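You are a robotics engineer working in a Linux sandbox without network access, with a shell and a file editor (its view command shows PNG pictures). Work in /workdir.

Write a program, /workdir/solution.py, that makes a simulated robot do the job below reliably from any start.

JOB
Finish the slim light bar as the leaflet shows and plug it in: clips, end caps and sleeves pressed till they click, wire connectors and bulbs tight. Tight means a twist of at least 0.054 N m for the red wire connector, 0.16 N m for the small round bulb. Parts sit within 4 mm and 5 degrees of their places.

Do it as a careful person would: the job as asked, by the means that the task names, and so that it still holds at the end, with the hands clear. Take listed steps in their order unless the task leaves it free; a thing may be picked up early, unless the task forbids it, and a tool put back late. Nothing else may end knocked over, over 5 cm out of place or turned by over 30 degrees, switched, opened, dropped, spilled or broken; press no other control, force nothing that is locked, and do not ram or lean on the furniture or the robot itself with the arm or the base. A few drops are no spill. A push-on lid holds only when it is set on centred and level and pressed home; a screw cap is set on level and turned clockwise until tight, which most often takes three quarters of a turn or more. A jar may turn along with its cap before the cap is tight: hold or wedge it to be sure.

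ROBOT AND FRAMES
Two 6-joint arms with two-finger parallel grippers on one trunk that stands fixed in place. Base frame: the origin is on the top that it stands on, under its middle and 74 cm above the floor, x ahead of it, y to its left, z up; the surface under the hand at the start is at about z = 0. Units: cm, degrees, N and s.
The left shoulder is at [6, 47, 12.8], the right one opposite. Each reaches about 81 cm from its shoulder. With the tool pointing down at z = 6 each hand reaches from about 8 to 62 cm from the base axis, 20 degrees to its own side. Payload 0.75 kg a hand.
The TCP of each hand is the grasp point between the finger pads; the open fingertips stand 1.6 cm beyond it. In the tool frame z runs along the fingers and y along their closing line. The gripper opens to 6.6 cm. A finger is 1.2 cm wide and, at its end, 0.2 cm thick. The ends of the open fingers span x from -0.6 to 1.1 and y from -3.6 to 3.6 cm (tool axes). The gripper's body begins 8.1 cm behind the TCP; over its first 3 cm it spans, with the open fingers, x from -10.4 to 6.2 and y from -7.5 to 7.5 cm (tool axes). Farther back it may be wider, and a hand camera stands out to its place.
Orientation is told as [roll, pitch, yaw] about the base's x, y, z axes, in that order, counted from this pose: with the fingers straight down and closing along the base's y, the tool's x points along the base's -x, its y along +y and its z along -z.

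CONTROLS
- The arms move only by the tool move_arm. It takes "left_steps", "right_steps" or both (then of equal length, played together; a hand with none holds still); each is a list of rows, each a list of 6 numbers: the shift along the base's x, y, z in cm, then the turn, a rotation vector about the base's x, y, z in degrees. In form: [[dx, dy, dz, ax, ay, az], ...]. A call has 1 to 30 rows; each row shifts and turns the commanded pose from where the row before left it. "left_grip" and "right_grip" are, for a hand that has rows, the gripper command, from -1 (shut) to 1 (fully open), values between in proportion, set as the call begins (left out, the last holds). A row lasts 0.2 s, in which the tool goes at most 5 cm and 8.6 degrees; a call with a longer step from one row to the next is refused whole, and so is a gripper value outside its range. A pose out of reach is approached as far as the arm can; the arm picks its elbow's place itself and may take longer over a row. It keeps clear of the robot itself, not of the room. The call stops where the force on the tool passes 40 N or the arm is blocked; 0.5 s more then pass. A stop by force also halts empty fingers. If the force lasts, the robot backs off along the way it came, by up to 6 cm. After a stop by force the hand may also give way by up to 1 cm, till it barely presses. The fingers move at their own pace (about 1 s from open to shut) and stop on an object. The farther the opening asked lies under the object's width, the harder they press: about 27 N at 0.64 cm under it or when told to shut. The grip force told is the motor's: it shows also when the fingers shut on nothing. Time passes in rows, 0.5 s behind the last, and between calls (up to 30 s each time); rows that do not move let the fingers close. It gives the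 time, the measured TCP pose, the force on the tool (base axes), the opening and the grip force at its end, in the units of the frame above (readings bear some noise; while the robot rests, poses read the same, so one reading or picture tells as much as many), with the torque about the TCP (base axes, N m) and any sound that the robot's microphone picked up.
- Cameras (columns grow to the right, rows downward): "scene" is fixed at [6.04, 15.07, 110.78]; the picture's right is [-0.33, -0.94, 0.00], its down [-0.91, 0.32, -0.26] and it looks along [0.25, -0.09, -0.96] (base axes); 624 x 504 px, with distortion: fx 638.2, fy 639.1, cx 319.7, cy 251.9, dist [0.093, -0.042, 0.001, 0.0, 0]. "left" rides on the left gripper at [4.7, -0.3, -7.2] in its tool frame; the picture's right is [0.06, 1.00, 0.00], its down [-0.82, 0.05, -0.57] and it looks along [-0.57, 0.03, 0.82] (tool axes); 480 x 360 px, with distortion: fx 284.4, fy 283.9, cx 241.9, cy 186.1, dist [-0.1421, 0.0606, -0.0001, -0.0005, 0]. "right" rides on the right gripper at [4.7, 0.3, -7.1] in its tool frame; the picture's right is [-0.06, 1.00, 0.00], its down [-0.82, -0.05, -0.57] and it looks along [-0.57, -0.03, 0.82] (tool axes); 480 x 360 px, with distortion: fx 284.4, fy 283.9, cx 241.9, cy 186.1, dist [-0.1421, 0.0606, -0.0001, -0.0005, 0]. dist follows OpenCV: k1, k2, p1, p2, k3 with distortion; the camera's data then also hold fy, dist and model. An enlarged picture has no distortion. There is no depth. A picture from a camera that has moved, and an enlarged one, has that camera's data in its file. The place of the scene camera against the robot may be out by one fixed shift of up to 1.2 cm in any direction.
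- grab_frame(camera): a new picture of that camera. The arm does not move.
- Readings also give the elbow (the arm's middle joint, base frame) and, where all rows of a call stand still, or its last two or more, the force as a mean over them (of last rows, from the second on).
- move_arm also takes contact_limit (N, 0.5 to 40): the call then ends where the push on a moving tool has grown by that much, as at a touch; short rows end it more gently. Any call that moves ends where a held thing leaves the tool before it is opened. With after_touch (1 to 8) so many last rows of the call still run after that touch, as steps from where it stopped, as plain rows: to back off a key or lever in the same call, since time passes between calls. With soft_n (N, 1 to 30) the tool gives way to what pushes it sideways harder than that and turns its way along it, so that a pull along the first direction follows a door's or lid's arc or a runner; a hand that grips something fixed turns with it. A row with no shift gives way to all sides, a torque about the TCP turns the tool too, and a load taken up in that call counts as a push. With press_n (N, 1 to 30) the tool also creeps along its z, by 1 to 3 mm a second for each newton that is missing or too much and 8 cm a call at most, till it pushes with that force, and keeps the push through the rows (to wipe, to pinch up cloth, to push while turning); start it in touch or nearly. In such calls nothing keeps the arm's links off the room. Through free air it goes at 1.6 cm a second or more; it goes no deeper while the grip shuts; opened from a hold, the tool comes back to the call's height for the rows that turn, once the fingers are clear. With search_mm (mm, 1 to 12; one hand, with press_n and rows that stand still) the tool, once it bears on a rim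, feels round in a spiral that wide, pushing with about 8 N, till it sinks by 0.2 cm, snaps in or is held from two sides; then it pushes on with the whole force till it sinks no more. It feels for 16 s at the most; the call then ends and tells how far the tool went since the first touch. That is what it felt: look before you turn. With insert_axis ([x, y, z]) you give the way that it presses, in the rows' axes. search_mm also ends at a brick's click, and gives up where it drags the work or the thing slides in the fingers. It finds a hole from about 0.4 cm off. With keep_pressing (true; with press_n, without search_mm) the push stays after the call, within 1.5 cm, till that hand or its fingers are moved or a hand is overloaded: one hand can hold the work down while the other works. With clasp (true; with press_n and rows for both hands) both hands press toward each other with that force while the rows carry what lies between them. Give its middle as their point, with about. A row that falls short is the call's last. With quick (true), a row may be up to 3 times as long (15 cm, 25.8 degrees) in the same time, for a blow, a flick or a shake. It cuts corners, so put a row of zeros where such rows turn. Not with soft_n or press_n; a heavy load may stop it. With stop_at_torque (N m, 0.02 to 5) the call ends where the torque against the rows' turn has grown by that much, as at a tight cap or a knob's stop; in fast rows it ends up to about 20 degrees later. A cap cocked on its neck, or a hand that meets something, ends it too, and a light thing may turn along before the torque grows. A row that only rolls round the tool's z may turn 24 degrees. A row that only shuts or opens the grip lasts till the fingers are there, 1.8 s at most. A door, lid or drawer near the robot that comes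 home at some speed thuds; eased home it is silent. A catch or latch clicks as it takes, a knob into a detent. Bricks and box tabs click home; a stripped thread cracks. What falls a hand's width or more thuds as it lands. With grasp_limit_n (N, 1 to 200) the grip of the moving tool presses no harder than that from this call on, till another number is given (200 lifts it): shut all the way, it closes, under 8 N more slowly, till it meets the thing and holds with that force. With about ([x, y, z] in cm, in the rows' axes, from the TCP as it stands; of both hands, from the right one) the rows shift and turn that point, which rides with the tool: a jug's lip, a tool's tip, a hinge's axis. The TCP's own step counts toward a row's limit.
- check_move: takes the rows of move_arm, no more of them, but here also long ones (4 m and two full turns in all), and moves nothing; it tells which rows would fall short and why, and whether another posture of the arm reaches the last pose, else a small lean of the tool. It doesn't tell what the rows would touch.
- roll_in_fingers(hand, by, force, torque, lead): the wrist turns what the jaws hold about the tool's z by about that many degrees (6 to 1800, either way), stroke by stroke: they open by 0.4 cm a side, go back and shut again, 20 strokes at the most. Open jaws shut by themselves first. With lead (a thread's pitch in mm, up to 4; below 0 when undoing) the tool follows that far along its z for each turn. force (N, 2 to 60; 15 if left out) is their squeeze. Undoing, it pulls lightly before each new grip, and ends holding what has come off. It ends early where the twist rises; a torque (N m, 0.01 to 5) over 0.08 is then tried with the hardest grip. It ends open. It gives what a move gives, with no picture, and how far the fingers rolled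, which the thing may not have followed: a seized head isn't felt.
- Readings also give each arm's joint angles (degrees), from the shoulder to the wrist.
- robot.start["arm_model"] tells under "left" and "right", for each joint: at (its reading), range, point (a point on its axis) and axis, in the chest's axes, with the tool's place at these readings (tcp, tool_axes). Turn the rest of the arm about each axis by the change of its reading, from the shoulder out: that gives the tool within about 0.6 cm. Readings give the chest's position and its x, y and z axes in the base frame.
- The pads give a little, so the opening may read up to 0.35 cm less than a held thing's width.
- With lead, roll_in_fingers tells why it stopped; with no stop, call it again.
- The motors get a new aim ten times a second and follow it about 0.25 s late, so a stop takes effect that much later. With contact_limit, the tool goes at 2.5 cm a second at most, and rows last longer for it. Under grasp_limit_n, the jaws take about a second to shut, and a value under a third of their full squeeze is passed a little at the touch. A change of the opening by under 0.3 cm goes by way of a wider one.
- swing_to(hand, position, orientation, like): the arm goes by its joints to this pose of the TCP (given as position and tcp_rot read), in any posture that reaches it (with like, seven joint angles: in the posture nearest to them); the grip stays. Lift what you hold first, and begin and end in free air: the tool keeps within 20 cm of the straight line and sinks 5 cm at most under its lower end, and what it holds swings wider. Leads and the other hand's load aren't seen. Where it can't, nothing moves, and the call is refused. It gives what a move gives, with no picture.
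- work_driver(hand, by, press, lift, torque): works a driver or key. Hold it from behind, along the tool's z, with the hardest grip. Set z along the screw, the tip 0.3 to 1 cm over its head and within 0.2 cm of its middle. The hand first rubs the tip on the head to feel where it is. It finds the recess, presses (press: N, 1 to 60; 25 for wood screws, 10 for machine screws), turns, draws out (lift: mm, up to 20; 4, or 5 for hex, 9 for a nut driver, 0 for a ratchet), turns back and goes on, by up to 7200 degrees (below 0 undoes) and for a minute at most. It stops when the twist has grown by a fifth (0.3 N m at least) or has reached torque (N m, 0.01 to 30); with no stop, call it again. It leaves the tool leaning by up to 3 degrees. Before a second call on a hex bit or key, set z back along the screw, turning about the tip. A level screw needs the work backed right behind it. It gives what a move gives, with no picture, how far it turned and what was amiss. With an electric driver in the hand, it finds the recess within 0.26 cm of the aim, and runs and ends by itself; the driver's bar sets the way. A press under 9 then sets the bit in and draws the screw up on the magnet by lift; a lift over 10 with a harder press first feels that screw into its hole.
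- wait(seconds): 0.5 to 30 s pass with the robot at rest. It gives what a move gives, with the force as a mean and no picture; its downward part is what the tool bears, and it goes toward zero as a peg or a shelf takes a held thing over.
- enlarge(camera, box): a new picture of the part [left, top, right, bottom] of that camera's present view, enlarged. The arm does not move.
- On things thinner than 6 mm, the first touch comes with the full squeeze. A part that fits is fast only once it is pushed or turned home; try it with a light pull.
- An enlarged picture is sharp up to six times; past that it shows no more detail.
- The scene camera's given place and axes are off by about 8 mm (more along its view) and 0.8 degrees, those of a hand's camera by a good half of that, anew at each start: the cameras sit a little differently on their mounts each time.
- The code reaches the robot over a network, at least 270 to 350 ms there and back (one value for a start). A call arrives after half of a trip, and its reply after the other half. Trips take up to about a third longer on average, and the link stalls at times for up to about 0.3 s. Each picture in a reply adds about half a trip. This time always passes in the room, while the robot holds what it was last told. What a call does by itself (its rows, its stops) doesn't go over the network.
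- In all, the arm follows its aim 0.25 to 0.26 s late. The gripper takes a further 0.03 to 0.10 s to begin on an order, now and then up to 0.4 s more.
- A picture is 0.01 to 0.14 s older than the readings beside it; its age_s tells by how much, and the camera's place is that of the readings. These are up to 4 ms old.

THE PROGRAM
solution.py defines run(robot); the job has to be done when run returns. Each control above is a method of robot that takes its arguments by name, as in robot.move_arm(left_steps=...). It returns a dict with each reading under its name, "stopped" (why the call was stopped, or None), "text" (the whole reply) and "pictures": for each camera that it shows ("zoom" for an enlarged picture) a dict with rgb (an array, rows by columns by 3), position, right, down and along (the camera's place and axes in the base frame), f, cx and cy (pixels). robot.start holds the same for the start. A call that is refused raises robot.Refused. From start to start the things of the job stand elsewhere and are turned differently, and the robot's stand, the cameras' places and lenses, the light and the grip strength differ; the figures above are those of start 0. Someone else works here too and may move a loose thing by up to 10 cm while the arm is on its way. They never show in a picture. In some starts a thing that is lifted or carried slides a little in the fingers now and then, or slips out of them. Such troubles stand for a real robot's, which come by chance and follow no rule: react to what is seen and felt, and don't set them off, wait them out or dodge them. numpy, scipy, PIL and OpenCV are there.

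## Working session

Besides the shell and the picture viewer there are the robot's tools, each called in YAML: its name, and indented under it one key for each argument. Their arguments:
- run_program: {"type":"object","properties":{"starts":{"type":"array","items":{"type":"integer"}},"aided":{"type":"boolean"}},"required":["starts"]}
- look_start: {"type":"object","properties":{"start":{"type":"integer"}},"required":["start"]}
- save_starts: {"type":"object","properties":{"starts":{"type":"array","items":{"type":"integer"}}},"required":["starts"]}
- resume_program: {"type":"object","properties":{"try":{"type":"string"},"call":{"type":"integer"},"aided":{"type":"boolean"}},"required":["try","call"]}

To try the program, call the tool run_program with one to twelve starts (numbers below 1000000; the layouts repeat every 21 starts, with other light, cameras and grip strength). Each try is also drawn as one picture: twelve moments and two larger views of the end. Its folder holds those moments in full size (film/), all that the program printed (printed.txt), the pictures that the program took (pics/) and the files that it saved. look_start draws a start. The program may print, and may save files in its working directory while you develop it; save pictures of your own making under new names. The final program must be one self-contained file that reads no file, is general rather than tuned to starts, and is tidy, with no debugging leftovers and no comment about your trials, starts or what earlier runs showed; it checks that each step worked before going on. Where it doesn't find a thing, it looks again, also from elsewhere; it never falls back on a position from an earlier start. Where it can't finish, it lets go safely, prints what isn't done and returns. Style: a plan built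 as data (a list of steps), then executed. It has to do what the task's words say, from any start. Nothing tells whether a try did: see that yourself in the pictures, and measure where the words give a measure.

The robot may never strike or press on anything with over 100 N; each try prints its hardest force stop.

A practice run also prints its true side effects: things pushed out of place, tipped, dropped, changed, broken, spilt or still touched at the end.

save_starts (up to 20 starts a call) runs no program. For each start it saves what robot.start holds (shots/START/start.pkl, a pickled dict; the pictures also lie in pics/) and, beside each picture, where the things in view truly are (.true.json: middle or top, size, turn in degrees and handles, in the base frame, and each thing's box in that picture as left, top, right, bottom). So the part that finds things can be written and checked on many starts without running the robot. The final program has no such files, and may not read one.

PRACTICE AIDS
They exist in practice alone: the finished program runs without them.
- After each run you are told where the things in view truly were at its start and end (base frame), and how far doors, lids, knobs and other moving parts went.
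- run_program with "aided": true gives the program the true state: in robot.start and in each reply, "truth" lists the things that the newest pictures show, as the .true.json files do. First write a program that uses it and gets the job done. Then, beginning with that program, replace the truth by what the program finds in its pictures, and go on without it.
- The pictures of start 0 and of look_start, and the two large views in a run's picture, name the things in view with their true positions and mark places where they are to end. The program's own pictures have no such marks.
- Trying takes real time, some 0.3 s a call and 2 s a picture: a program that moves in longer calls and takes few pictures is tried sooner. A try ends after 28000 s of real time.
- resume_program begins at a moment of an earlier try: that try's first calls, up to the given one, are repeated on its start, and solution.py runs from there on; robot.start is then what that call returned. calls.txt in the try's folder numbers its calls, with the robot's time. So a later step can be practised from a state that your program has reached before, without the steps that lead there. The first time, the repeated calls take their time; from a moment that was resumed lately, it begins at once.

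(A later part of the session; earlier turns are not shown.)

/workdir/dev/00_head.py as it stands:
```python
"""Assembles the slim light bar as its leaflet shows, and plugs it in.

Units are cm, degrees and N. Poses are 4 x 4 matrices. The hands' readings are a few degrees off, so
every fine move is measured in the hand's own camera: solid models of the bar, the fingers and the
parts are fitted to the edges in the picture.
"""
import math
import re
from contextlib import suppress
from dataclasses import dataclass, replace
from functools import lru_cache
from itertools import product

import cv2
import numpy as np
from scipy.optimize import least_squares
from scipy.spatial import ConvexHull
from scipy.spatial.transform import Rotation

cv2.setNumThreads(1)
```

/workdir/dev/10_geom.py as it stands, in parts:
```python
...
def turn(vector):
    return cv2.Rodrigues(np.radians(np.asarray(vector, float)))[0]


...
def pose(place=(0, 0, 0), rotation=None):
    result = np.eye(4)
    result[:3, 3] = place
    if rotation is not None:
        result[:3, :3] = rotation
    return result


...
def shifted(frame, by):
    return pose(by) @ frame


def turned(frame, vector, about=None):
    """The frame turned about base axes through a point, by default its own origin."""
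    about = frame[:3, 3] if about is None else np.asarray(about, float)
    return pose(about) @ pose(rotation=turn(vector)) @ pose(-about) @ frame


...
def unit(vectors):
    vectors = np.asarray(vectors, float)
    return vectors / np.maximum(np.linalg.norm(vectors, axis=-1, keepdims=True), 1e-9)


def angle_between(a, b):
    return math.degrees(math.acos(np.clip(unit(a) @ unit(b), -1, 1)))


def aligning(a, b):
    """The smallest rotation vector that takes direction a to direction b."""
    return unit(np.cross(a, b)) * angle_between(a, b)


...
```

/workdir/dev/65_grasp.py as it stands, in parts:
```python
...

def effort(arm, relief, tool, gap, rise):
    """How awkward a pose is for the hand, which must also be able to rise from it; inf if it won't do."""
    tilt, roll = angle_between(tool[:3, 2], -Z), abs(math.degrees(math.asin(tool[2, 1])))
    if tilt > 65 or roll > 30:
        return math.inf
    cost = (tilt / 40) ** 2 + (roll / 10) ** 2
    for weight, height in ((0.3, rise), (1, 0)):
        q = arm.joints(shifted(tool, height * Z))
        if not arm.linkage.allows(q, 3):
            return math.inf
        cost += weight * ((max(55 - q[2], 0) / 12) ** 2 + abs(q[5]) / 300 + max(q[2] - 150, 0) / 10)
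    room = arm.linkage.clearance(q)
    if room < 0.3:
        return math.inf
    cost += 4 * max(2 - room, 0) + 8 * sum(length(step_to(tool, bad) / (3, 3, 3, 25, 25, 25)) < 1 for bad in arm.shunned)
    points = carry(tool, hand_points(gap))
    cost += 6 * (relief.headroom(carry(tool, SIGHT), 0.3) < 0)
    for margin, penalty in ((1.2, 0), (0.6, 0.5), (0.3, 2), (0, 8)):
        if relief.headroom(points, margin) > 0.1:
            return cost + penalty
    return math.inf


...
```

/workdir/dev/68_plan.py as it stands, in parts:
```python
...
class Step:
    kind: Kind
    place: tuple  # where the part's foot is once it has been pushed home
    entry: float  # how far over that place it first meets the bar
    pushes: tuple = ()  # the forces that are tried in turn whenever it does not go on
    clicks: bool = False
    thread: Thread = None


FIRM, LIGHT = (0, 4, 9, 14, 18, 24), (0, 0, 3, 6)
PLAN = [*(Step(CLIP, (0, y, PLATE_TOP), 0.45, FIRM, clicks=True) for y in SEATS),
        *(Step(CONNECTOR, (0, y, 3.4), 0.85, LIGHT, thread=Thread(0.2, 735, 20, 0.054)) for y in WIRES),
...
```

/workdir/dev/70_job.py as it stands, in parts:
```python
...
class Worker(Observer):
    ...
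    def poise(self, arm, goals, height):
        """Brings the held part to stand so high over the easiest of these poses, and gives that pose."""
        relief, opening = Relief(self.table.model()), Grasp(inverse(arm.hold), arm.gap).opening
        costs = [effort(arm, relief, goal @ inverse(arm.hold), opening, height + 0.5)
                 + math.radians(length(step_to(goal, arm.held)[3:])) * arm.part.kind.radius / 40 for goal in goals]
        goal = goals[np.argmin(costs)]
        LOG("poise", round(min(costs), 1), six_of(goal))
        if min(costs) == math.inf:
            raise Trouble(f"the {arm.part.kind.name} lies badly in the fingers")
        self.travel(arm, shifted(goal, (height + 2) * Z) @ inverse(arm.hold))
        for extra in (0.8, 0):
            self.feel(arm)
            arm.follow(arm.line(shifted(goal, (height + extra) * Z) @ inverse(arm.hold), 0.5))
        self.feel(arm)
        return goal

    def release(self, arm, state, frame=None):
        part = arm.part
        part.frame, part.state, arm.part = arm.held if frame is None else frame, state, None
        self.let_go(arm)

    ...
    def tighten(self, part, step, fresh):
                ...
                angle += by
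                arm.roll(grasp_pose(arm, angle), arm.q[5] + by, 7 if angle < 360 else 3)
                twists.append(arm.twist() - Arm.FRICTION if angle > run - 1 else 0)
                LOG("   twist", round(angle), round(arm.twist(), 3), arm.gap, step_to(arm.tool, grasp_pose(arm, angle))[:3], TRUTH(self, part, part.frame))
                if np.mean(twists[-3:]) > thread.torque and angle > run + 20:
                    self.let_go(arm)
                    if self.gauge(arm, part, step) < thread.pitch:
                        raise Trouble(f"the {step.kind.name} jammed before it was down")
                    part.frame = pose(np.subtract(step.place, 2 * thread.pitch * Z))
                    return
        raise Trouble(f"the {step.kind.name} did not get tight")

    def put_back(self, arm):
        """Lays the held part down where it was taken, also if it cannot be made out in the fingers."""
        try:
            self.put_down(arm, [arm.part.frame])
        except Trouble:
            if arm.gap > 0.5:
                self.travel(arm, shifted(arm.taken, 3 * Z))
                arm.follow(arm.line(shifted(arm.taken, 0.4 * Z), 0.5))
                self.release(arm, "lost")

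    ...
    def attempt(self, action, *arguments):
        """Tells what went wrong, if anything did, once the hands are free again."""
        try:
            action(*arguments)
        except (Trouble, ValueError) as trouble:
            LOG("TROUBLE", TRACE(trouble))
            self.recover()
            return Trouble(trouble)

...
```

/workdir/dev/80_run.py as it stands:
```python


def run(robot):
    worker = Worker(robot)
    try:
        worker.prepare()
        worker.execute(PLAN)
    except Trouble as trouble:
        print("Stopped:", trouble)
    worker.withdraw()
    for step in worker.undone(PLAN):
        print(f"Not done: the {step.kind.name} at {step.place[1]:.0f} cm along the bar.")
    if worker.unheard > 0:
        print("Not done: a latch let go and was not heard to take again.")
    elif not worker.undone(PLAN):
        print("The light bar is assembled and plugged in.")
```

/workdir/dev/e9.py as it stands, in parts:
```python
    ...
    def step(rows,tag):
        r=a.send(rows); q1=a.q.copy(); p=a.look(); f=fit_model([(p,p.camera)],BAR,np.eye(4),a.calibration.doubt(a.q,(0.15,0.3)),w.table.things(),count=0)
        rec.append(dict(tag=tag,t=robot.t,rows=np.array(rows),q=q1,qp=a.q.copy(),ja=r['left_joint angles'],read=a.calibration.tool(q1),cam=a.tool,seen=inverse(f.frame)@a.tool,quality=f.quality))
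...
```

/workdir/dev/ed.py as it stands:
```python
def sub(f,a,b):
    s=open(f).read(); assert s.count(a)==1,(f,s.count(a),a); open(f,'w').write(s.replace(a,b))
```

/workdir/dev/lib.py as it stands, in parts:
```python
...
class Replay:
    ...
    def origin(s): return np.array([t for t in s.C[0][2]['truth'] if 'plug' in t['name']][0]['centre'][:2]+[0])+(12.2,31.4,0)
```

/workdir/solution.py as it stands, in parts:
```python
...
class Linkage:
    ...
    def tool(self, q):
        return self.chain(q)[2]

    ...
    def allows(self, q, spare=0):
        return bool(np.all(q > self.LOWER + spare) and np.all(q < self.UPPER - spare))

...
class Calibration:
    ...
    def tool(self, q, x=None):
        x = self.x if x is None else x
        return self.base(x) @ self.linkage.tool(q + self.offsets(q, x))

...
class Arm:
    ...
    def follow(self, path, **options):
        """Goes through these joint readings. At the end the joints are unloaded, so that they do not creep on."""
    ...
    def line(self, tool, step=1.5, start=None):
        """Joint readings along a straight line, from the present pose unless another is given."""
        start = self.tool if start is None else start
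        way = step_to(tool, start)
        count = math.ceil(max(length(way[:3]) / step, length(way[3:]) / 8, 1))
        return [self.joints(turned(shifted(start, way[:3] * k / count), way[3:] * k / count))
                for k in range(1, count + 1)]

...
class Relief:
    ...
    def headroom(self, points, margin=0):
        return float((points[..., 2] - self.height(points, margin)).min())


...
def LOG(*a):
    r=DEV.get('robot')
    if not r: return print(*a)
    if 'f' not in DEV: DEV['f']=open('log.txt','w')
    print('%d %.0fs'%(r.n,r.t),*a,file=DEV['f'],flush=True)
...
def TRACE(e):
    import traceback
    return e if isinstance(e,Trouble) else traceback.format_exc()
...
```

```bash
cd /workdir/runs; f(){ awk -v a=$2 -v b=$3 '$1>=a && $1<=b' $1/log.txt | grep -v -E "  bar |follow" | cut -c1-190; }; f 056_start80 676 759; echo; f 056_start81 625 700 | grep -v -E "push|felt"
```

```text
678 1544s    gauge 0.87/35/1.3 [-0.01  0.01 -0.7  -0.15 -0.37  0.  ] true-est [ 0.04  0.03 -0.05] yaw 51.0/0.0 tilt 0.0/0.4
678 1544s checkpoint 15 call 678
678 1544s STEP 15 plug [  0.4  -31.82   3.48] try 0 real 1480
678 1544s route plug [-12.21 -31.7    1.77] R55u(19)
682 1558s    sight 0.63 [-0.17 -0.38 -0.01  0.17 -0.    3.71] true-est [-0.01  0.22 -0.06] yaw -180.0/-83.9 tilt 90.0/90.1
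684 1562s    sight 0.68 [ 0.02 -0.01 -0.04  0.24 -0.05 -0.47] true-est [-0.01  0.24 -0.01] yaw -180.0/-95.6 tilt 90.0/90.4
686 1567s TROUBLE the right arm did not finish a move: right hand out of reach, approached as far as the arm can
688 1571s STEP 15 plug [  0.4  -31.82   3.48] try 1 real 1500
695 1594s seek there [-12.21 -31.88   1.7 ] 0.566646676629425
695 1594s route plug [-12.21 -31.88   1.7 ] R80u+R35u(23)
697 1600s    sight 0.59 [ 0.04 -0.11  0.01  0.11  0.   -0.41] true-est [-0.01  0.13 -0.01] yaw -180.0/-85.8 tilt 90.0/90.5
699 1603s    sight 0.60 [ 0.03 -0.    0.01  0.2  -0.07 -0.51] true-est [-0.01  0.13 -0.01] yaw -180.0/-93.2 tilt 90.0/90.7
702 1610s    gripped 2.18 32.8 [-0.07  0.02 -0.03 -0.05  0.05 -0.01]
704 1612s    feel narrow 0.71 wide 0.77 [-0.11  0.   -0.03 -0.07 -5.01 -0.02]
704 1612s    feel 0.71/75/1.7 [-0.03  0.   -0.05 -0.1  -3.05 -0.07] true-est [-0.05  0.12 -0.03] yaw 180.0/-89.2 tilt 95.0/93.8
704 1612s poise 0.8 [-11.   -18.05   1.77  69.28 -69.28  69.28]
706 1618s    feel 0.73/74/0.8 [-0.06  0.    0.07 -0.04 -0.21  0.07] true-est [0.01 0.04 0.  ] yaw -180.0/-126.3 tilt 92.0/90.2
708 1621s    feel 0.78/79/0.2 [-0.01 -0.    0.    0.01 -0.13  0.11] true-est [ 0.02 -0.01 -0.02] yaw -180.0/-50.7 tilt 91.0/90.1
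710 1624s    feel 0.78/80/0.1 [-0.    0.   -0.   -0.05 -0.06 -0.  ] true-est [ 0.03  0.06 -0.04] yaw -180.0/62.1 tilt 91.0/89.8
711 1627s    put down [-0.04  0.04 -0.12  0.05 -0.17 -0.15] true-est [ 0.04 -0.    0.05] yaw -180.0/-162.3 tilt 91.0/90.1
713 1630s route plug [-11.05 -20.96   1.77] R35u(9)
715 1636s    sight 0.28 [-0.09 -0.52 -0.02  0.05  0.01  6.35] true-est [-0.24 -0.1  -0.04] yaw 150.0/-139.3 tilt 90.0/90.1
715 1636s TROUBLE the plug is not where it was
717 1640s STEP 15 plug [  0.4  -31.82   3.48] try 2 real 1577
723 1656s seek there [-11.26 -21.5    1.71] 0.576852619854914
723 1656s route plug [-11.26 -21.5    1.71] R55u(11)
725 1663s    sight 0.61 [ 0.07 -0.04 -0.03 -0.19  0.1  -1.45] true-est [-0.08 -0.    0.01] yaw 150.0/104.8 tilt 90.0/89.8
727 1667s    sight 0.67 [-0.07 -0.18 -0.02  0.28 -0.24 -0.09] true-est [-0.01  0.18  0.04] yaw 150.0/-168.8 tilt 90.0/90.2
730 1674s    gripped 2.2 33.3 [-0.01  0.01 -0.04 -0.09  0.01  0.1 ]
732 1676s    feel narrow 0.72 wide 0.74 [ 0.   -0.01  0.31  0.14  3.01  0.52]
732 1676s    feel 0.72/72/1.4 [ 0.03  0.01  0.18 -0.04  1.77  0.22] true-est [ 0.04  0.09 -0.06] yaw 149.0/59.5 tilt 90.0/88.4
732 1676s poise 2.0 [  0.4  -31.82   3.48   0.     0.     0.  ]
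735 1686s    feel narrow 0.63 wide 0.63 [-0.02 -0.03  0.08  0.55  0.75  0.11]
735 1686s    feel 0.63/61/0.6 [ 0.   -0.01  0.05  0.22  0.83 -0.03] true-est [-0.07  0.04 -0.05] yaw 91.0/0.6 tilt 2.0/1.6
737 1689s    feel 0.63/61/0.7 [ 0.06 -0.01  0.08  0.07  1.21  0.17] true-est [-0.    0.04 -0.1 ] yaw 90.0/0.1 tilt 2.0/1.9
739 1692s    feel 0.63/60/0.2 [-0.02  0.01  0.    0.01 -0.2  -0.06] true-est [-0.06 -0.02 -0.  ] yaw 90.0/0.2 tilt 4.0/0.6
739 1692s poised [ 0.08  0.06  2.13  0.34 -0.55  0.21] [ 10.11  32.53  83.86   9.61 114.89  10.46]
740 1695s push 0 [-0.06  0.02  1.68  0.1   0.25 -0.08] [ 2.5 -0.2  0.3] False
741 1695s    feel 0.64/61/0.1 [ 0.   -0.    0.01  0.08  0.12 -0.06] true-est [-0.06  0.02 -0.01] yaw 90.0/0.0 tilt 4.0/0.3
741 1695s felt [-0.06  0.01  1.64  0.1   0.31  0.02]
742 1699s push 0 [-0.1   0.    1.25  0.05  0.51 -0.1 ] [ 3.7  0.9 -0.6] False
743 1699s    feel 0.64/61/0.2 [-0.   -0.01  0.01  0.14  0.01  0.02] true-est [-0.01  0.05  0.  ] yaw 90.0/0.0 tilt 4.0/0.5
743 1699s felt [-0.11 -0.04  1.23 -0.1   0.52  0.03]
744 1702s push 0 [-0.13 -0.05  0.91 -0.1   0.52  0.03] [-1.9 -1.2  0.7] False
745 1702s    feel 0.65/61/0.2 [-0.01 -0.01  0.01  0.12 -0.06  0.05] true-est [-0.    0.06  0.02] yaw 90.0/0.1 tilt 4.0/0.5
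745 1702s felt [-0.12 -0.04  0.91 -0.2   0.45  0.1 ]
746 1705s push 0 [-0.16 -0.03  0.64  0.04  0.85  0.19] [10.1  1.3  5.6] False
747 1705s    feel 0.65/60/0.2 [-0.01 -0.    0.01  0.11 -0.14 -0.04] true-est [ 0.05  0.06 -0.01] yaw 90.0/0.3 tilt 3.0/0.7
747 1705s felt [-0.18 -0.04  0.64 -0.    0.73  0.31]
748 1708s push 0 [-0.18 -0.03  0.6   0.12  0.72 -0.06] [9.9 0.2 8.2] False
749 1708s    feel 0.65/60/0.1 [-0.   -0.    0.    0.08  0.01 -0.01] true-est [0.05 0.06 0.03] yaw 90.0/0.0 tilt 3.0/0.7
749 1708s felt [-0.18 -0.04  0.6   0.07  0.7   0.01]
750 1712s push 4 [-0.16 -0.04  0.47  0.12  0.5   0.13] [ 2.1 -0.6  4.5] False
751 1712s    feel 0.65/60/0.1 [ 0.01 -0.    0.    0.02  0.14 -0.01] true-est [ 0.05  0.06 -0.04] yaw 90.0/0.1 tilt 3.0/0.6
751 1712s felt [-0.18 -0.04  0.47  0.13  0.63  0.13]
752 1715s       >> move_arm {'heard': 'snap'}
752 1715s push 9 [-0.1  -0.03  0.06 -0.17  0.43 -0.07] [-3.4 -0.7 -0.3] True
754 1719s confirm 6 [-0.1  -0.03  0.06 -0.11  0.43 -0.05] 2.19 True true-est [-0.02  0.05 -0.03] yaw 90.0/-0.0 tilt 3.0/0.4
759 1731s END real 1698

628 1401s grip 4.99 15.9 [-0.07  0.02 -0.03] true-est [-0.1  -0.05  0.05] yaw -27.0/-45.0 tilt 0.0/0.0
630 1410s    twist 300 0.043 4.98 [-0.05  0.03 -0.09] true-est [ 0.    0.05 -0.24] yaw 33.0/-45.0 tilt 0.0/0.0
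634 1418s grip 5.05 15.2 [-0.06  0.1   0.17] true-est [ 0.    0.05 -0.24] yaw 34.0/-45.0 tilt 0.0/0.0
636 1427s    twist 600 0.015 5.05 [-0.1   0.01  0.15] true-est [ 0.    0.05 -0.54] yaw 94.0/-45.0 tilt 0.0/0.0
640 1435s grip 4.93 15.3 [ 0.02 -0.09 -0.2 ] true-est [ 0.    0.05 -0.54] yaw 94.0/-45.0 tilt 0.0/0.0
641 1439s    twist 715 0.209 4.93 [-0.08  0.   -0.22] true-est [ 0.    0.05 -0.74] yaw -20.0/-45.0 tilt 0.0/0.0
642 1440s    twist 727 0.32 4.93 [-0.08  0.02 -0.22] true-est [ 0.    0.05 -0.74] yaw -31.0/-45.0 tilt 0.0/0.0
643 1442s    twist 739 0.381 4.93 [-0.07  0.03 -0.23] true-est [ 0.    0.05 -0.74] yaw -41.0/-45.0 tilt 0.0/0.0
646 1445s    gauge 0.87/36/1.0 [-0.    0.01 -0.72 -0.15 -0.08  0.  ] true-est [ 0.01  0.03 -0.03] yaw -41.0/0.0 tilt 0.0/0.2
646 1445s checkpoint 15 call 646
646 1445s STEP 15 plug [  0.4  -31.82   3.48] try 0 real 1434
646 1445s route plug [-12.17 -31.82   1.77] R65d(14)
649 1457s    sight 0.64 [-0.26 -0.06 -0.02  0.04  0.03  4.81] true-est [-0.02  0.03 -0.04] yaw -180.0/139.2 tilt 90.0/90.0
651 1460s    sight 0.65 [ 0.01 -0.01 -0.03  0.03  0.04 -0.17] true-est [-0.02  0.03 -0.01] yaw -180.0/143.6 tilt 90.0/90.1
654 1467s    gripped 2.19 33.1 [-0.02 -0.05 -0.02 -0.1   0.11 -0.01]
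656 1470s    feel narrow 0.82 wide 0.83 [-0.1  -0.01  0.22  0.53 -0.84  0.1 ]
656 1470s    feel 0.82/91/1.1 [-0.03  0.01  0.11  0.07  0.14  0.05] true-est [-0.08  0.   -0.01] yaw -180.0/145.8 tilt 90.0/90.3
656 1470s poise inf [  0.4  -31.82   3.48   0.     0.     0.  ]
656 1470s TROUBLE the plug lies badly in the fingers
657 1472s poise 1.4 [-12.18 -28.94   1.71  69.39  69.32 -69.42]
659 1476s    feel 0.81/88/0.5 [-0.02 -0.01  0.05  0.18 -0.06  0.04] true-est [ 0.   -0.01  0.12] yaw 180.0/-152.6 tilt 90.0/89.8
661 1479s    feel 0.81/86/0.3 [-0.02 -0.    0.03  0.12 -0.27  0.11] true-est [0.01 0.05 0.06] yaw 180.0/-145.0 tilt 90.0/89.9
663 1482s    feel 0.81/85/0.2 [-0.01 -0.    0.02  0.11 -0.24  0.06] true-est [-0.03  0.01  0.07] yaw -180.0/-107.4 tilt 90.0/89.7
664 1485s    put down [ 0.02 -0.   -0.13 -0.12  0.21 -0.28] true-est [-0.03  0.03  0.12] yaw 180.0/-168.1 tilt 90.0/89.9
668 1492s STEP 15 plug [  0.4  -31.82   3.48] try 1 real 1486
668 1492s route plug [-12.17 -31.9    1.71] R60u(13)
671 1504s    sight 0.53 [ 0.04  0.03 -0.02 -0.06 -0.01  0.04] true-est [-0.07 -0.    0.  ] yaw 180.0/23.2 tilt 90.0/89.9
673 1507s    sight 0.62 [-0.05 -0.2   0.    0.31 -0.07  0.33] true-est [-0.04  0.2   0.02] yaw 180.0/-42.7 tilt 90.0/90.2
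676 1514s    gripped 2.15 33.1 [ 0.02 -0.06 -0.06  0.16 -0.06  0.27]
678 1516s    feel narrow 0.78 wide 0.79 [-0.1   0.01  0.08  0.07 -1.03 -0.18]
678 1516s    feel 0.78/64/0.7 [-0.04  0.02  0.03 -0.03 -0.66 -0.15] true-est [-0.04  0.1  -0.04] yaw 180.0/-77.2 tilt 90.0/90.9
678 1516s poise 3.2 [  0.4  -31.82   3.48   0.     0.   180.  ]
681 1527s    feel 0.81/67/0.5 [-0.02 -0.01  0.04 -0.12  0.19  0.31] true-est [-0.04  0.06 -0.07] yaw -89.0/-179.2 tilt 1.0/1.1
683 1530s    feel 0.75/62/0.3 [-0.01 -0.    0.02 -0.07 -0.04  0.05] true-est [-0.05 -0.   -0.04] yaw -89.0/-179.2 tilt 1.0/0.9
685 1533s    feel 0.79/65/0.6 [ 0.03  0.01  0.07 -0.06  0.86 -0.07] true-est [-0.05  0.02 -0.02] yaw -89.0/-179.3 tilt 1.0/1.7
685 1533s poised [ 0.22  0.07  2.05 -0.76 -1.57  0.64] [  47.87   -7.71  153.93 -109.02   45.15  -38.1 ]
687 1536s    feel 0.79/63/0.1 [ 0.01 -0.    0.01  0.02  0.18  0.04] true-est [-0.02  0.04 -0.01] yaw -89.0/-179.5 tilt 0.0/1.0
689 1540s    feel 0.77/63/0.2 [-0.01  0.01 -0.   -0.11 -0.12 -0.11] true-est [-0.01  0.08 -0.03] yaw -89.0/-179.5 tilt 1.0/1.1
691 1543s    feel 0.77/63/0.2 [-0.    0.01  0.01 -0.15  0.04 -0.1 ] true-est [-0.04  0.04 -0.02] yaw -89.0/-179.1 tilt 1.0/1.3
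693 1547s    feel 0.79/63/0.2 [ 0.    0.01  0.01 -0.06  0.04 -0.15] true-est [-0.08  0.01 -0.01] yaw -89.0/-179.1 tilt 1.0/1.3
695 1550s    feel 0.78/63/0.5 [-0.04 -0.   -0.06  0.06 -0.92  0.02] true-est [-0.04  0.02 -0.05] yaw -89.0/-179.3 tilt 0.0/0.5
695 1550s poise 3.0 [  0.4  -31.82   3.48   0.     0.   180.  ]
697 1553s    feel 0.80/65/0.1 [-0.   -0.01 -0.    0.05 -0.03  0.05] true-est [-0.05  0.04 -0.02] yaw -89.0/-179.2 tilt 1.0/0.2
699 1556s    feel 0.75/60/0.1 [ 0.    0.    0.01  0.06  0.05 -0.08] true-est [-0.09 -0.01 -0.04] yaw -89.0/-179.7 tilt 1.0/0.3
```

```bash
cd /workdir/runs; f(){ awk -v a=$2 -v b=$3 '$1>=a && $1<=b' $1/log.txt | grep -v -E "  bar |follow" | cut -c1-190; }; f 056_start82 66 84;  echo; f 056_start82 195 232; for n in 343 412; do f 056_start82 $((n-2)) $((n+4)); done; f 056_start80 279 296; python3 -m pyflakes --version
```

```text
66 238s    feel 0.80/45/0.3 [-0.01  0.01  0.01 -0.06 -0.16 -0.11] true-est [0.04 0.02 0.14] yaw 90.0/0.1 tilt 1.0/0.5
66 238s poised [-0.14  0.18  0.48  0.28  0.38  0.13] [ -57.13   44.12   55.46   -2.88   75.57 -145.45]
67 241s push 0 [-0.01  0.06  0.28 -0.03 -0.01 -0.12] [-5.9  8.5 -2.2] False
68 241s    feel 0.81/46/0.4 [ 0.02 -0.   -0.01  0.05  0.63 -0.07] true-est [ 0.03 -0.07  0.12] yaw 89.0/-0.1 tilt 1.0/0.9
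68 241s felt [ 0.07 -0.04  0.3  -0.87 -0.13 -0.11]
69 244s push 0 [ 0.05  0.09  0.28 -0.17  0.06  0.26] [-5.8  6.9 -3. ] False
70 244s    feel 0.77/43/0.2 [-0.01 -0.    0.    0.04 -0.31 -0.07] true-est [ 0.04 -0.04  0.16] yaw 90.0/0.4 tilt 1.0/0.1
70 244s felt [ 0.06  0.04  0.26  0.04 -0.03  0.41]
71 248s       >> move_arm {'heard': 'snap'}
71 248s push 4 [ 0.    0.03 -0.11  0.04  0.06 -0.1 ] [-2.7  1.3 -6.2] True
73 251s       >> move_arm {'heard': 'pop'}
73 251s confirm 6 [-0.01  0.06  0.08  0.14  0.06  0.  ] 2.26 False true-est [ 0.01 -0.06  0.14] yaw 89.0/0.0 tilt 1.0/0.2
77 259s       >> move_arm {'heard': 'snap'}
77 259s confirm 9 [-0.   -0.01 -0.17 -0.16 -0.04  0.02] 2.31 True true-est [0.   0.   0.19] yaw 90.0/0.0 tilt 0.0/0.2
78 260s       >> move_arm {'heard': 'pop'}
81 267s confirm 14 [-0.   -0.04  0.23 -0.16 -0.03  0.21] 2.29 False true-est [ 0.    0.03 -0.11] yaw 90.0/0.2 tilt 0.0/0.2

195 548s grip 1.28 16.3 [-0.03  0.01 -0.06] true-est [ 0.   0.  -0.3] yaw -161.0/-60.0 tilt 0.0/0.0
196 553s    twist 735 0.049 1.26 [ 0.03 -0.03 -0.07] true-est [ 0.   0.  -0.4] yaw 78.0/-60.0 tilt 0.0/0.0
197 554s    twist 747 0.132 1.26 [-0.   -0.04 -0.07] true-est [ 0.   0.  -0.4] yaw 69.0/-60.0 tilt 0.0/0.0
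198 556s    twist 759 0.189 1.25 [-0.03 -0.   -0.05] true-est [ 0.   0.  -0.4] yaw 65.0/-60.0 tilt 0.0/0.0
201 560s    gauge 0.83/22/0.4 [-0.   -0.   -0.36  0.02 -0.04 -0.  ] true-est [ 0.01  0.   -0.04] yaw 65.0/-0.0 tilt 0.0/0.0
201 560s checkpoint 3 call 201
201 560s STEP 3 connector [  0.  -11.5   3.4] try 0 real 540
201 560s route connector [-16.84  42.05   1.07] L20u+R0(9)
203 568s    sight 0.79 [ 0.06 -0.06  0.   -0.06 -0.03 -0.  ] true-est [-0.02  0.1   0.  ] yaw 169.0/-30.0 tilt 0.0/0.1
205 572s    sight 0.74 [-0.01  0.    0.   -0.02  0.1  -0.  ] true-est [-0.01  0.1  -0.  ] yaw 169.0/-30.0 tilt 0.0/0.1
208 580s    gripped 1.22 24.9 [-0.02 -0.04 -0.03  0.12  0.18 -0.07]
210 582s    feel narrow 0.60 wide 0.62 [-0.02  0.02  0.06 -0.92  0.37 -0.43]
210 582s    feel 0.60/15/0.4 [ 0.    0.01 -0.01 -0.33  0.34 -0.14] true-est [-0.04  0.03  0.01] yaw 171.0/-30.1 tilt 1.0/0.6
210 582s poise inf [-21.79   3.13   0.     0.     0.   -75.  ]
210 582s TROUBLE the connector lies badly in the fingers
211 584s poise inf [-16.79  42.     0.    -0.09   0.06 -30.  ]
217 597s STEP 3 connector [  0.  -11.5   3.4] try 1 real 574
224 618s seek there [-16.82  41.93   1.48] 0.6750710139823318
224 618s route connector [-16.82  41.93   1.48] L15u+R0(8)
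226 627s    sight 0.52 [ 0.03 -0.07 -0.    0.03  0.   -0.  ] true-est [-0.01  0.15 -0.41] yaw 173.0/-30.0 tilt 0.0/0.6
228 630s    sight 0.56 [-0.01  0.02 -0.   -0.07  0.01  0.  ] true-est [ 0.01  0.12 -0.4 ] yaw 173.0/-30.0 tilt 0.0/0.5
231 638s    gripped 1.22 25.1 [ 0.02 -0.07  0.08  0.11  0.11 -0.14]
341 885s    feel 0.67/115/0.1 [-0.01 -0.    0.   -0.02 -0.07 -0.04] true-est [ 0.01 -0.08  0.17] yaw -90.0/-0.0 tilt 1.0/0.2
341 885s felt [-0.01  0.04  0.1   0.19 -0.03 -0.05]
342 888s       >> move_arm {'heard': 'snap'}
342 888s push 4 [ 0.01  0.07 -0.18  0.29 -0.23 -0.05] [-0.7  0.3 -8.7] True
343 889s       >> move_arm {'heard': 'pop'}
344 891s       >> move_arm {'heard': 'snap'}
344 891s confirm 6 [ 0.01  0.07 -0.18  0.19 -0.13  0.05] 5.76 True true-est [-0.01 -0.01  0.15] yaw -90.0/0.1 tilt 0.0/0.2
347 897s checkpoint 6 call 347
347 897s STEP 6 cover [0.   0.   2.09] try 0 real 881
347 897s route cover [-9.98 -0.01  2.74] R0(1)
410 1053s    feel 0.77/71/0.1 [ 0.    0.   -0.01 -0.09  0.05  0.  ] true-est [0.01 0.04 0.06] yaw -136.0/-45.2 tilt 1.0/0.1
410 1053s felt [-0.01  0.01  0.14  0.08 -0.03 -0.2 ]
411 1057s       >> move_arm {'heard': 'snap'}
411 1057s push 4 [ 0.01 -0.03  0.   -0.2   0.11  0.1 ] [-2.2  3.3 -9.3] True
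412 1058s       >> move_arm {'heard': 'pop'}
413 1060s       >> move_arm {'heard': 'snap'}
413 1060s confirm 6 [ 0.02 -0.02 -0.04 -0.06 -0.03  0.  ] 4.9 True true-est [-0.01  0.07  0.14] yaw -135.0/-45.0 tilt 0.0/0.1
416 1066s checkpoint 8 call 416
416 1066s STEP 8 sleeve [0.   5.75 5.7 ] try 0 real 1019
416 1066s route sleeve [  9.89 -30.32   2.01] R15d(2)
280 657s confirm 6 [-0.03  0.03 -0.19  0.09 -0.02 -0.09] 5.74 True true-est [ 0.03 -0.08  0.16] yaw -90.0/-0.1 tilt 0.0/0.1
281 659s       >> move_arm {'heard': 'pop'}
284 666s       >> move_arm {'heard': 'snap'}
284 666s confirm 9 [ 0.02  0.04  0.22  0.08 -0.32  0.21] 5.69 True true-est [-0.01 -0.09 -0.25] yaw -90.0/0.2 tilt 0.0/0.3
287 671s checkpoint 6 call 287
287 671s STEP 6 cover [0.   0.   2.09] try 0 real 666
287 671s route cover [-9.98 -0.03  2.78] R0(1)
289 675s    sight 0.91 [-0.02 -0.02 -0.02  0.09  0.04 -0.03] true-est [-0.    0.04 -0.06] yaw -90.0/-0.0 tilt 0.0/0.2
291 678s    sight 0.84 [ 0.    0.09 -0.03 -0.03 -0.07  0.02] true-est [-0.01 -0.04 -0.03] yaw -90.0/0.0 tilt 0.0/0.1
294 686s    gripped 5.74 33.0 [ 0.03  0.02  0.05 -0.02 -0.13  0.04]
295 689s       >> move_arm {'stopped': 'stopped in row 7 (right hand): the held thing left the tool; the commanded pose is now the measured one'}
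295 689s TROUBLE the right arm did not finish a move: stopped in row 7 (right hand): the held thing left the tool; the commanded pose is now the measured one
python3.13: No module named pyflakes
```

```bash
cd /workdir/dev; python3 - <<'E'
from ed import sub
sub('65_grasp.py','''def effort(arm, relief, tool, gap, rise):
    """How awkward a pose is for the hand, which must also be able to rise from it; inf if it won't do."""
    tilt, roll = angle_between(tool[:3, 2], -Z), abs(math.degrees(math.asin(tool[2, 1])))
    if tilt > 65 or roll > 30:''','''def effort(arm, relief, tool, gap, rise, spare=1.0):
    """How awkward a pose is for the hand, which must also be able to rise from it; inf if it won't do.

    A plan keeps more to spare than a move, since a part never lies in the fingers quite as planned.
    """
    tilt, roll = angle_between(tool[:3, 2], -Z), abs(math.degrees(math.asin(tool[2, 1])))
    if tilt > 70 - 5 * spare or roll > 30:''')
sub('65_grasp.py','arm.linkage.allows(q, 3)','arm.linkage.allows(q, 1.5 + 1.5 * spare)')
sub('65_grasp.py','if room < 0.3:','if room < 0.1 + 0.2 * spare:')
sub('65_grasp.py','relief.headroom(points, margin) > 0.1:','relief.headroom(points, margin) > 0.15 * spare - 0.05:')
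sub('70_job.py','opening, height + 0.5)','opening, height + 0.5, spare=0)')
sub('70_job.py','''                arm.follow(arm.line(shifted(arm.taken, 0.4 * Z), 0.5))
                self.release(arm, "lost")''','''                arm.follow(arm.line(shifted(arm.taken, 0.2 * Z), 0.5))
                self.release(arm, "lost", arm.part.frame)''')
E
cat > strip.py <<'E'
import ast,glob,sys
src=''.join(open(f).read() for f in sorted(glob.glob('/workdir/dev/[0-9][0-9]_*.py')))
drop=set()
for n in ast.walk(ast.parse(src)):
    if isinstance(n,ast.Expr) and isinstance(n.value,ast.Call) and getattr(n.value.func,'id','') in('LOG','SHOW','BEGIN') or \
       isinstance(n,ast.Assign) and getattr(n.targets[0],'attr','') in('last','last_all'):
        drop|=set(range(n.lineno,n.end_lineno+1))
out=''.join(l for i,l in enumerate(src.splitlines(True),1) if i not in drop)
tree=ast.parse(out); open('/workdir/solution.py','w').write(out)
# unused and undefined names
import builtins,re,collections
loads=collections.Counter(n.id for n in ast.walk(tree) if isinstance(n,ast.Name) and isinstance(n.ctx,ast.Load))
attrs=collections.Counter(n.attr for n in ast.walk(tree) if isinstance(n,ast.Attribute) and isinstance(n.ctx,ast.Load))
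defs=set()
for n in ast.walk(tree):
    if isinstance(n,(ast.FunctionDef,ast.ClassDef)):
        defs.add(n.name)
        if not loads[n.name] and not attrs[n.name] and not n.name.startswith('__') and n.name!='run': print('unused def',n.name)
    if isinstance(n,ast.arg): defs.add(n.arg)
    if isinstance(n,ast.alias):
        defs.add(n.asname or n.name)
        if not loads[n.asname or n.name]: print('unused import',n.name)
    if isinstance(n,ast.ExceptHandler) and n.name: defs.add(n.name)
    if isinstance(n,ast.Name) and isinstance(n.ctx,ast.Store):
        defs.add(n.id)
        if not loads[n.id] and not attrs[n.id] and n.id!='_': print('unused name',n.id,n.lineno)
    if isinstance(n,ast.Attribute) and isinstance(n.ctx,ast.Store) and not attrs[n.attr]: print('unused attr',n.attr,n.lineno)
    if isinstance(n,ast.FunctionDef):
        L={m.id for m in ast.walk(n) if isinstance(m,ast.Name) and isinstance(m.ctx,ast.Load)}
        for m in ast.walk(n):
            if isinstance(m,ast.Name) and isinstance(m.ctx,ast.Store) and m.id not in L and m.id!='_': print('unused local',m.id,m.lineno)
        for a in n.args.args:
            if a.arg not in L and a.arg!='self': print('unused arg',a.arg,n.name)
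print('undefined',[n for n in loads if n not in defs and not hasattr(builtins,n)])
L=out.splitlines(); print(len(L),'lines; long:',[(i,len(l)) for i,l in enumerate(L,1) if len(l)>125])
E
python3 strip.py; cat 10_geom.py 20_solids.py
```

```text
unused def aligning
unused def wrapped
unused import least_squares
unused arg eye hides
unused arg margin hides
unused arg eye edges
undefined []
1904 lines; long: [(1036, 126), (1152, 127), (1632, 126)]


# ---------------------------------------------------------------- poses

X, Y, Z = np.eye(3)
DOWN = np.diag([-1.0, 1.0, -1.0])  # the tool's axes with the fingers down, closing along y


def turn(vector):
    return cv2.Rodrigues(np.radians(np.asarray(vector, float)))[0]


def turn_y(angle):
    c, s = math.cos(math.radians(angle)), math.sin(math.radians(angle))
    return np.array([[c, 0, s], [0, 1, 0], [-s, 0, c]])


def turn_z(angle):
    c, s = math.cos(math.radians(angle)), math.sin(math.radians(angle))
    return np.array([[c, -s, 0], [s, c, 0], [0, 0, 1]])


def turn_of(rotation):
    return Rotation.from_matrix(rotation[:3, :3]).as_rotvec(degrees=True)


def pose(place=(0, 0, 0), rotation=None):
    result = np.eye(4)
    result[:3, 3] = place
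    if rotation is not None:
        result[:3, :3] = rotation
    return result


def inverse(frame):
    return pose(-frame[:3, :3].T @ frame[:3, 3], frame[:3, :3].T)


def carry(frame, points):
    return np.asarray(points, float) @ frame[:3, :3].T + frame[:3, 3]


def motion(six):
    """The pose of a shift and a rotation vector."""
    return pose(six[:3], turn(six[3:]))


def six_of(frame):
    return np.r_[frame[:3, 3], turn_of(frame)]


def shifted(frame, by):
    return pose(by) @ frame


def turned(frame, vector, about=None):
    """The frame turned about base axes through a point, by default its own origin."""
    about = frame[:3, 3] if about is None else np.asarray(about, float)
    return pose(about) @ pose(rotation=turn(vector)) @ pose(-about) @ frame


def step_to(goal, start):
    """The shift and the turn, both in outer axes, that lead from one pose to another."""
    return np.r_[goal[:3, 3] - start[:3, 3], turn_of(goal[:3, :3] @ start[:3, :3].T)]


def adjoint(frame):
    """Maps a small motion told in the frame's own axes to the same motion told outside it."""
    rotation, place = frame[:3, :3], frame[:3, 3]
    lever = np.cross(place, rotation.T).T * math.pi / 180
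    return np.block([[rotation, lever], [np.zeros((3, 3)), rotation]])


def length(vector):
    return float(np.linalg.norm(vector))


def unit(vectors):
    vectors = np.asarray(vectors, float)
    return vectors / np.maximum(np.linalg.norm(vectors, axis=-1, keepdims=True), 1e-9)


def angle_between(a, b):
    return math.degrees(math.acos(np.clip(unit(a) @ unit(b), -1, 1)))


def aligning(a, b):
    """The smallest rotation vector that takes direction a to direction b."""
    return unit(np.cross(a, b)) * angle_between(a, b)


def heading(vector):
    return math.degrees(math.atan2(vector[1], vector[0]))


def wrapped(angle, period=360):
    return (angle + period / 2) % period - period / 2


# ---------------------------------------------------------------- solid models

def line_points(a, b, step):
    count = int(np.clip(length(b - a) / step, 2, 400))
    share = (np.arange(count)[:, None] + 0.5) / count
    return a + share * (b - a), np.tile(unit(b - a), (count, 1))


def circle_points(centre, u, v, radius, step):
    count = int(np.clip(2 * math.pi * radius / step, 8, 300))
    angle = np.arange(count)[:, None] * 2 * math.pi / count
    return centre + radius * (np.cos(angle) * u + np.sin(angle) * v), np.cos(angle) * v - np.sin(angle) * u


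class Solid:
    """A convex body. It hides what lies behind it and shows edges, each with the weight given."""

    def __init__(self, corners, weight=1.0):
        self.corners = np.asarray(corners, float)
        self.weight = weight
        self.hull = ConvexHull(self.corners)
        self.planes = np.unique(self.hull.equations.round(6), axis=0)
        self.centre = self.corners.mean(0)
        self.radius = np.linalg.norm(self.corners - self.centre, axis=1).max()
        sides = {tuple(sorted(pair)) for face in self.hull.simplices for pair in zip(face, np.roll(face, 1))}
        self.skin = np.vstack([self.corners] + [line_points(*self.corners[list(pair)], 0.6)[0] for pair in sides
                                                if len(self.corners) <= 12])

    def hides(self, points, eye, margin=-0.015):
        rays = eye - points
        near = np.linalg.norm(np.cross(self.centre - points, unit(rays)), axis=1) < self.radius + max(margin, 0)
        depth = points[near] @ self.planes[:, :3].T + self.planes[:, 3] - margin
        rate = rays[near] @ self.planes[:, :3].T
        share = -depth / np.where(np.abs(rate) < 1e-9, 1e-9, rate)
        enter = np.where(rate < 0, share, 0).max(1, initial=0)
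        leave = np.where(rate >= 0, share, 1).min(1, initial=1)
        near[near] = enter < leave
        return near

    def holds(self, points, depth):
        return np.all(points @ self.planes[:, :3].T + self.planes[:, 3] < -depth, 1)

    def edges(self, eye, step):
        """Yields points, tangents and whether they lie on the body's outline as seen from the eye."""
        faces = self.hull.equations
        front = faces[:, :3] @ eye + faces[:, 3] > 0
        for i, neighbours in enumerate(self.hull.neighbors):
            for k, j in enumerate(neighbours):
                if j > i and (front[i] or front[j]) and faces[i, :3] @ faces[j, :3] < 0.95:
                    a, b = self.corners[np.delete(self.hull.simplices[i], k)]
                    yield *line_points(a, b, step), front[i] != front[j]


def box(x, y, z, weight=1.0):
    return Solid(list(product(x, y, z)), weight)


class Pebble(Solid):
    """A box with rounded edges. Only its outline is sharp; that of a fine detail only within some distance."""

    def __init__(self, x, y, z, rounding, within=math.inf):
        self.core = box(*((low + rounding, high - rounding) for low, high in (x, y, z)))
        self.rounding, self.within = rounding, within
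        super().__init__([corner + rounding * np.sign(corner - self.core.centre) * axis
                          for corner in self.core.corners for axis in (X, Y, Z)])

    def edges(self, eye, step):
        for points, tangents, outer in self.core.edges(eye, step):
            if outer and length(eye - self.centre) < self.within:
                outward = unit(np.cross(tangents[0], eye - points[0]))
                yield points + self.rounding * outward * np.sign(outward @ (points[0] - self.centre)), tangents, True


class Round(Solid):
    """A cylinder or cone that stands along z."""

    def __init__(self, x, y, z, radius, top_radius=None, weight=1.0, rims=(True, True)):
        self.ends = np.array([[x, y, z[0]], [x, y, z[1]]], float)
        self.radii = (radius, top_radius or radius)
        self.rims = rims
        ring = np.array([turn(Z * a)[:, 0] for a in range(0, 360, 15)])
        super().__init__(np.vstack([e + r * ring for e, r in zip(self.ends, self.radii)]), weight)

    def edges(self, eye, step):
        height = self.ends[1, 2] - self.ends[0, 2]
        slope = (self.radii[0] - self.radii[1]) / height
        offset = eye - self.ends[0]
        limit = self.radii[0] - slope * offset[2]
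        for end, radius, shown, side in zip(self.ends, self.radii, self.rims, (-1, 1)):
            if shown:
                points, tangents = circle_points(end, X, Y, radius, step)
                wall = unit(points - end) @ offset > limit
                face = side * (eye - end)[2] > 0
                yield points[wall != face], tangents[wall != face], True
                yield points[wall & face], tangents[wall & face], False
        if abs(limit) < length(offset[:2]):
            spread = math.degrees(math.acos(limit / length(offset[:2])))
            for side in (-spread, spread):
                out = turn(Z * (heading(offset) + side))[:, 0]
                yield *line_points(self.ends[0] + self.radii[0] * out, self.ends[1] + self.radii[1] * out, step), True


class Tube(Round):
    """A thin ring: one can look into it from either end."""

    def hides(self, points, eye, margin=-0.015):
        rays, end = eye - points, self.ends[int(eye[2] > self.centre[2])]
        through = points + rays * ((end[2] - points[:, 2]) / np.where(rays[:, 2] == 0, 1e-9, rays[:, 2]))[:, None]
        return super().hides(points, eye, margin) & (np.linalg.norm(through - end, axis=1) > self.radii[0] - 0.1)


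class Ball(Solid):
    def __init__(self, centre, radius, weight=1.0):
        grid = [turn(Z * a) @ turn(Y * b)[:, 2] for a in range(0, 360, 30) for b in range(0, 181, 30)]
        super().__init__(np.asarray(centre) + radius * np.array(grid), weight)
        self.centre, self.radius = np.asarray(centre, float), radius

    def edges(self, eye, step):
        way = unit(eye - self.centre)
        sine = self.radius / length(eye - self.centre)
        u = unit(np.cross(way, (0.3, 0.8, 0.1)))
        yield *circle_points(self.centre + way * self.radius * sine, u, np.cross(way, u),
                             self.radius * math.sqrt(1 - sine ** 2), step), True


class Mark:
    """A line on a surface, such as the rim of a hole: a level circle, or a chain of corners."""

    def __init__(self, corners, radius=None, weight=1.0):
        self.corners, self.radius, self.weight = np.array(corners, float), radius, weight
        self.centre, self.skin = self.corners.mean(0), np.zeros((0, 3))

    def hides(self, points, eye, margin=0):
        return np.zeros(len(points), bool)

    def edges(self, eye, step):
        if self.radius:
            yield *circle_points(self.centre, X, Y, self.radius, step), False
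        for a, b in zip(self.corners, self.corners[1:]):
            yield *line_points(a, b, step), False


def rectangle(x, y, z, weight=1.0):
    return Mark([(x[i], y[j], z) for i, j in ((0, 0), (0, 1), (1, 1), (1, 0), (0, 0))], weight=weight)


def placed(solids, frame=None):
    """A model: a list of solids, each with the pose of the frame that it is told in."""
    return [(solid, np.eye(4) if frame is None else frame) for solid in solids]


def moved(model, frame):
    return [(solid, frame @ own) for solid, own in model]


def hidden(model, points, eye, margin=-0.015):
    result = np.zeros(len(points), bool)
    for solid, frame in model:
        back = inverse(frame)
        result |= solid.hides(carry(back, points), carry(back, eye), margin)
    return result
```

```bash
cd /workdir/dev; grep -n "turned(" [0-9]*.py | grep -v "def turned" | cut -c1-170; python3 - <<'E'
from ed import sub
sub('00_head.py','from scipy.optimize import least_squares\n','')
sub('10_geom.py','''def aligning(a, b):
    """The smallest rotation vector that takes direction a to direction b."""
    return unit(np.cross(a, b)) * angle_between(a, b)


''','')
sub('10_geom.py','''

def wrapped(angle, period=360):
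    return (angle + period / 2) % period - period / 2
''','')
sub('10_geom.py','''def turned(frame, vector, about=None):
    """The frame turned about base axes through a point, by default its own origin."""
    about = frame[:3, 3] if about is None else np.asarray(about, float)
    return pose(about) @ pose(rotation=turn(vector)) @ pose(-about) @ frame
''','''def turned(frame, vector):
    """The frame turned about outer axes through its own origin."""
    return pose(frame[:3, 3], turn(vector) @ frame[:3, :3])
''')
sub('70_job.py','''            LOG("TROUBLE", TRACE(trouble))
''','''            LOG("TROUBLE", TRACE(trouble))
            print(f"Mishap: {trouble}.")
''')
sub('70_job.py','''                    part.frame = pose(np.subtract(step.place, 2 * thread.pitch * Z))
''','''                    part.frame = pose(np.subtract(step.place, 2 * thread.pitch * Z))
                    print(f"Tight: {step}, at {max(twists):.2f} N m.")
''')
sub('68_plan.py','''    thread: Thread = None
''','''    thread: Thread = None

    def __str__(self):
        return f"the {self.kind.name} at {self.place[1]:.0f} cm along the bar"
''')
sub('80_run.py','''        print(f"Not done: the {step.kind.name} at {step.place[1]:.0f} cm along the bar.")''','''        print(f"Not done: {step}.")''')
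sub('80_run.py','''print("Stopped:", trouble)''','''print(f"Stopped: {trouble}.")''')
E
python3 strip.py; awk 'length>120 {print FILENAME": "FNR": "length}' ../solution.py | wc -l; awk 'length>124' ../solution.py; head -5 ../runs/056_start82/calls.txt; sed -n 73,75p ../runs/056_start82/calls.txt; ls ../runs/056_start82 | head -40 | tr '\n' ' '
```

```text
50_arm.py:255:        self.aim = turned(shifted(self.aim, miss[:3]), miss[3:])
50_arm.py:284:        return [self.joints(turned(shifted(start, way[:3] * k / count), way[3:] * k / count))
70_job.py:409:        stop = Stop(Relief(self.table.model([part])), [turned(seat, yaw * Z) for yaw in range(0, 360, 30)], 2)
70_job.py:456:            return turned(tool, Z * (arm.calibration.joints(tool)[5] + Arm.STROKE))
unused arg eye hides
unused arg margin hides
unused arg eye edges
undefined []
1898 lines; long: [(1025, 126), (1141, 127), (1624, 126)]
16
        feet = [Round(x, y, z, radius, weight=0) for x, y, _ in shoulders for z, radius in (((0, 2.5), 11.5), ((0, 16), 8.5))]
            yaws = [spot[2]] if kind is COVER else [0] if upright and not kind.turns else range(0, 180 if upright else 360, 20)
        ends = [(Stop(relief, spins(lump, pose(spot - points[:, 2].min() * Z))), None) for spot in self.stations(relief)[:1]]
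            part = min(routes, key=lambda part: (length((part.middle - step.place)[:2]) > kind.radius + 1, routes[part].cost))
                self.fitted = {other: part for other, part in self.fitted.items() if part is not arm.part} | {step: arm.part}
1 4.3 s move_arm
2 8.5 s move_arm
3 8.9 s grab_frame
4 12.2 s move_arm
5 12.6 s grab_frame
73 251.3 s move_arm
74 253.0 s move_arm
75 255.0 s move_arm
calls.pkl calls.txt cp_0.pkl cp_1.pkl cp_10.pkl cp_11.pkl cp_12.pkl cp_13.pkl cp_14.pkl cp_15.pkl cp_2.pkl cp_3.pkl cp_4.pkl cp_5.pkl cp_6.pkl cp_7.pkl cp_8.pkl cp_9.pkl film film.png log.txt ov pics printed.txt solution.py 
```

```bash
cd /workdir/dev; grep -nE '^.{121,}$' [0-9]*.py | grep -v -E "LOG\(|SHOW\(" | cut -c1-190
```

```text
30_fit.py:126:        self.weights /= picture.crowding(carry(in_camera, self.points), 0.35 * spacing)  # edges that coincide count once
30_fit.py:134:        normals *= np.where(((at(self.points + 0.01 * unit(self.outward)) - pixels) * normals).sum(1) < 0, -1, 1)[:, None]
45_kinds.py:12:    grips: list  # (turn of the hand from closing along y, point of touch, width there, the touch's z in the tool's frame)
45_kinds.py:40:COVER = Kind("cover", 1, [box(span(0, 2.9), span(0, 23.19), (0, 3.6)), *(Mark([(0, y, 3.601)], 1.88, 2) for y in SOCKETS)],
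60_table.py:39:        cells = np.clip(((points[..., :2] - self.CORNER) / self.CELL).round().astype(int), 0, np.subtract(self.SHAPE, 1))
60_table.py:52:        feet = [Round(x, y, z, radius, weight=0) for x, y, _ in shoulders for z, radius in (((0, 2.5), 11.5), ((0, 16), 8.5))]
60_table.py:106:        half = np.array({COVER: (2.9, 23.2), BULB: (2.3, 2.3), SLEEVE: (2.9, 2.9), CAP: (1.6, 1.6)}.get(kind, (0.8, 0.8)))
60_table.py:116:            scores.append(cv2.filter2D(share, -1, inner / inner.sum() - rim / rim.sum(), borderType=cv2.BORDER_CONSTANT))
60_table.py:168:            yaws = [spot[2]] if kind is COVER else [0] if upright and not kind.turns else range(0, 180 if upright else 360, 20)
65_grasp.py:63:    cost += 4 * max(2 - room, 0) + 8 * sum(length(step_to(tool, bad) / (3, 3, 3, 25, 25, 25)) < 1 for bad in arm.shunned)
70_job.py:6:VIEWS = [(44, 32, 34, 60), (40, 32, 30, 30), (40, 24, 34, 0), (36, 20, 34, -135), (36, 20, 30, -165), (32, 24, 34, -180)]
70_job.py:190:        level = np.all([table.floors.height(spots + 2.2 * turn_z(a)[:, 0]) == spots[:, 2] for a in range(0, 360, 45)], 0)
70_job.py:196:        """The first carry toward a part's place. Where that pays, the part is put down on the way: turned, or stood up."""
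70_job.py:244:        ends = [(Stop(relief, spins(lump, pose(spot - points[:, 2].min() * Z))), None) for spot in self.stations(relief)[:1]]
70_job.py:295:            part = min(routes, key=lambda part: (length((part.middle - step.place)[:2]) > kind.radius + 1, routes[part].cost))
70_job.py:390:                self.fitted = {other: part for other, part in self.fitted.items() if part is not arm.part} | {step: arm.part}
```

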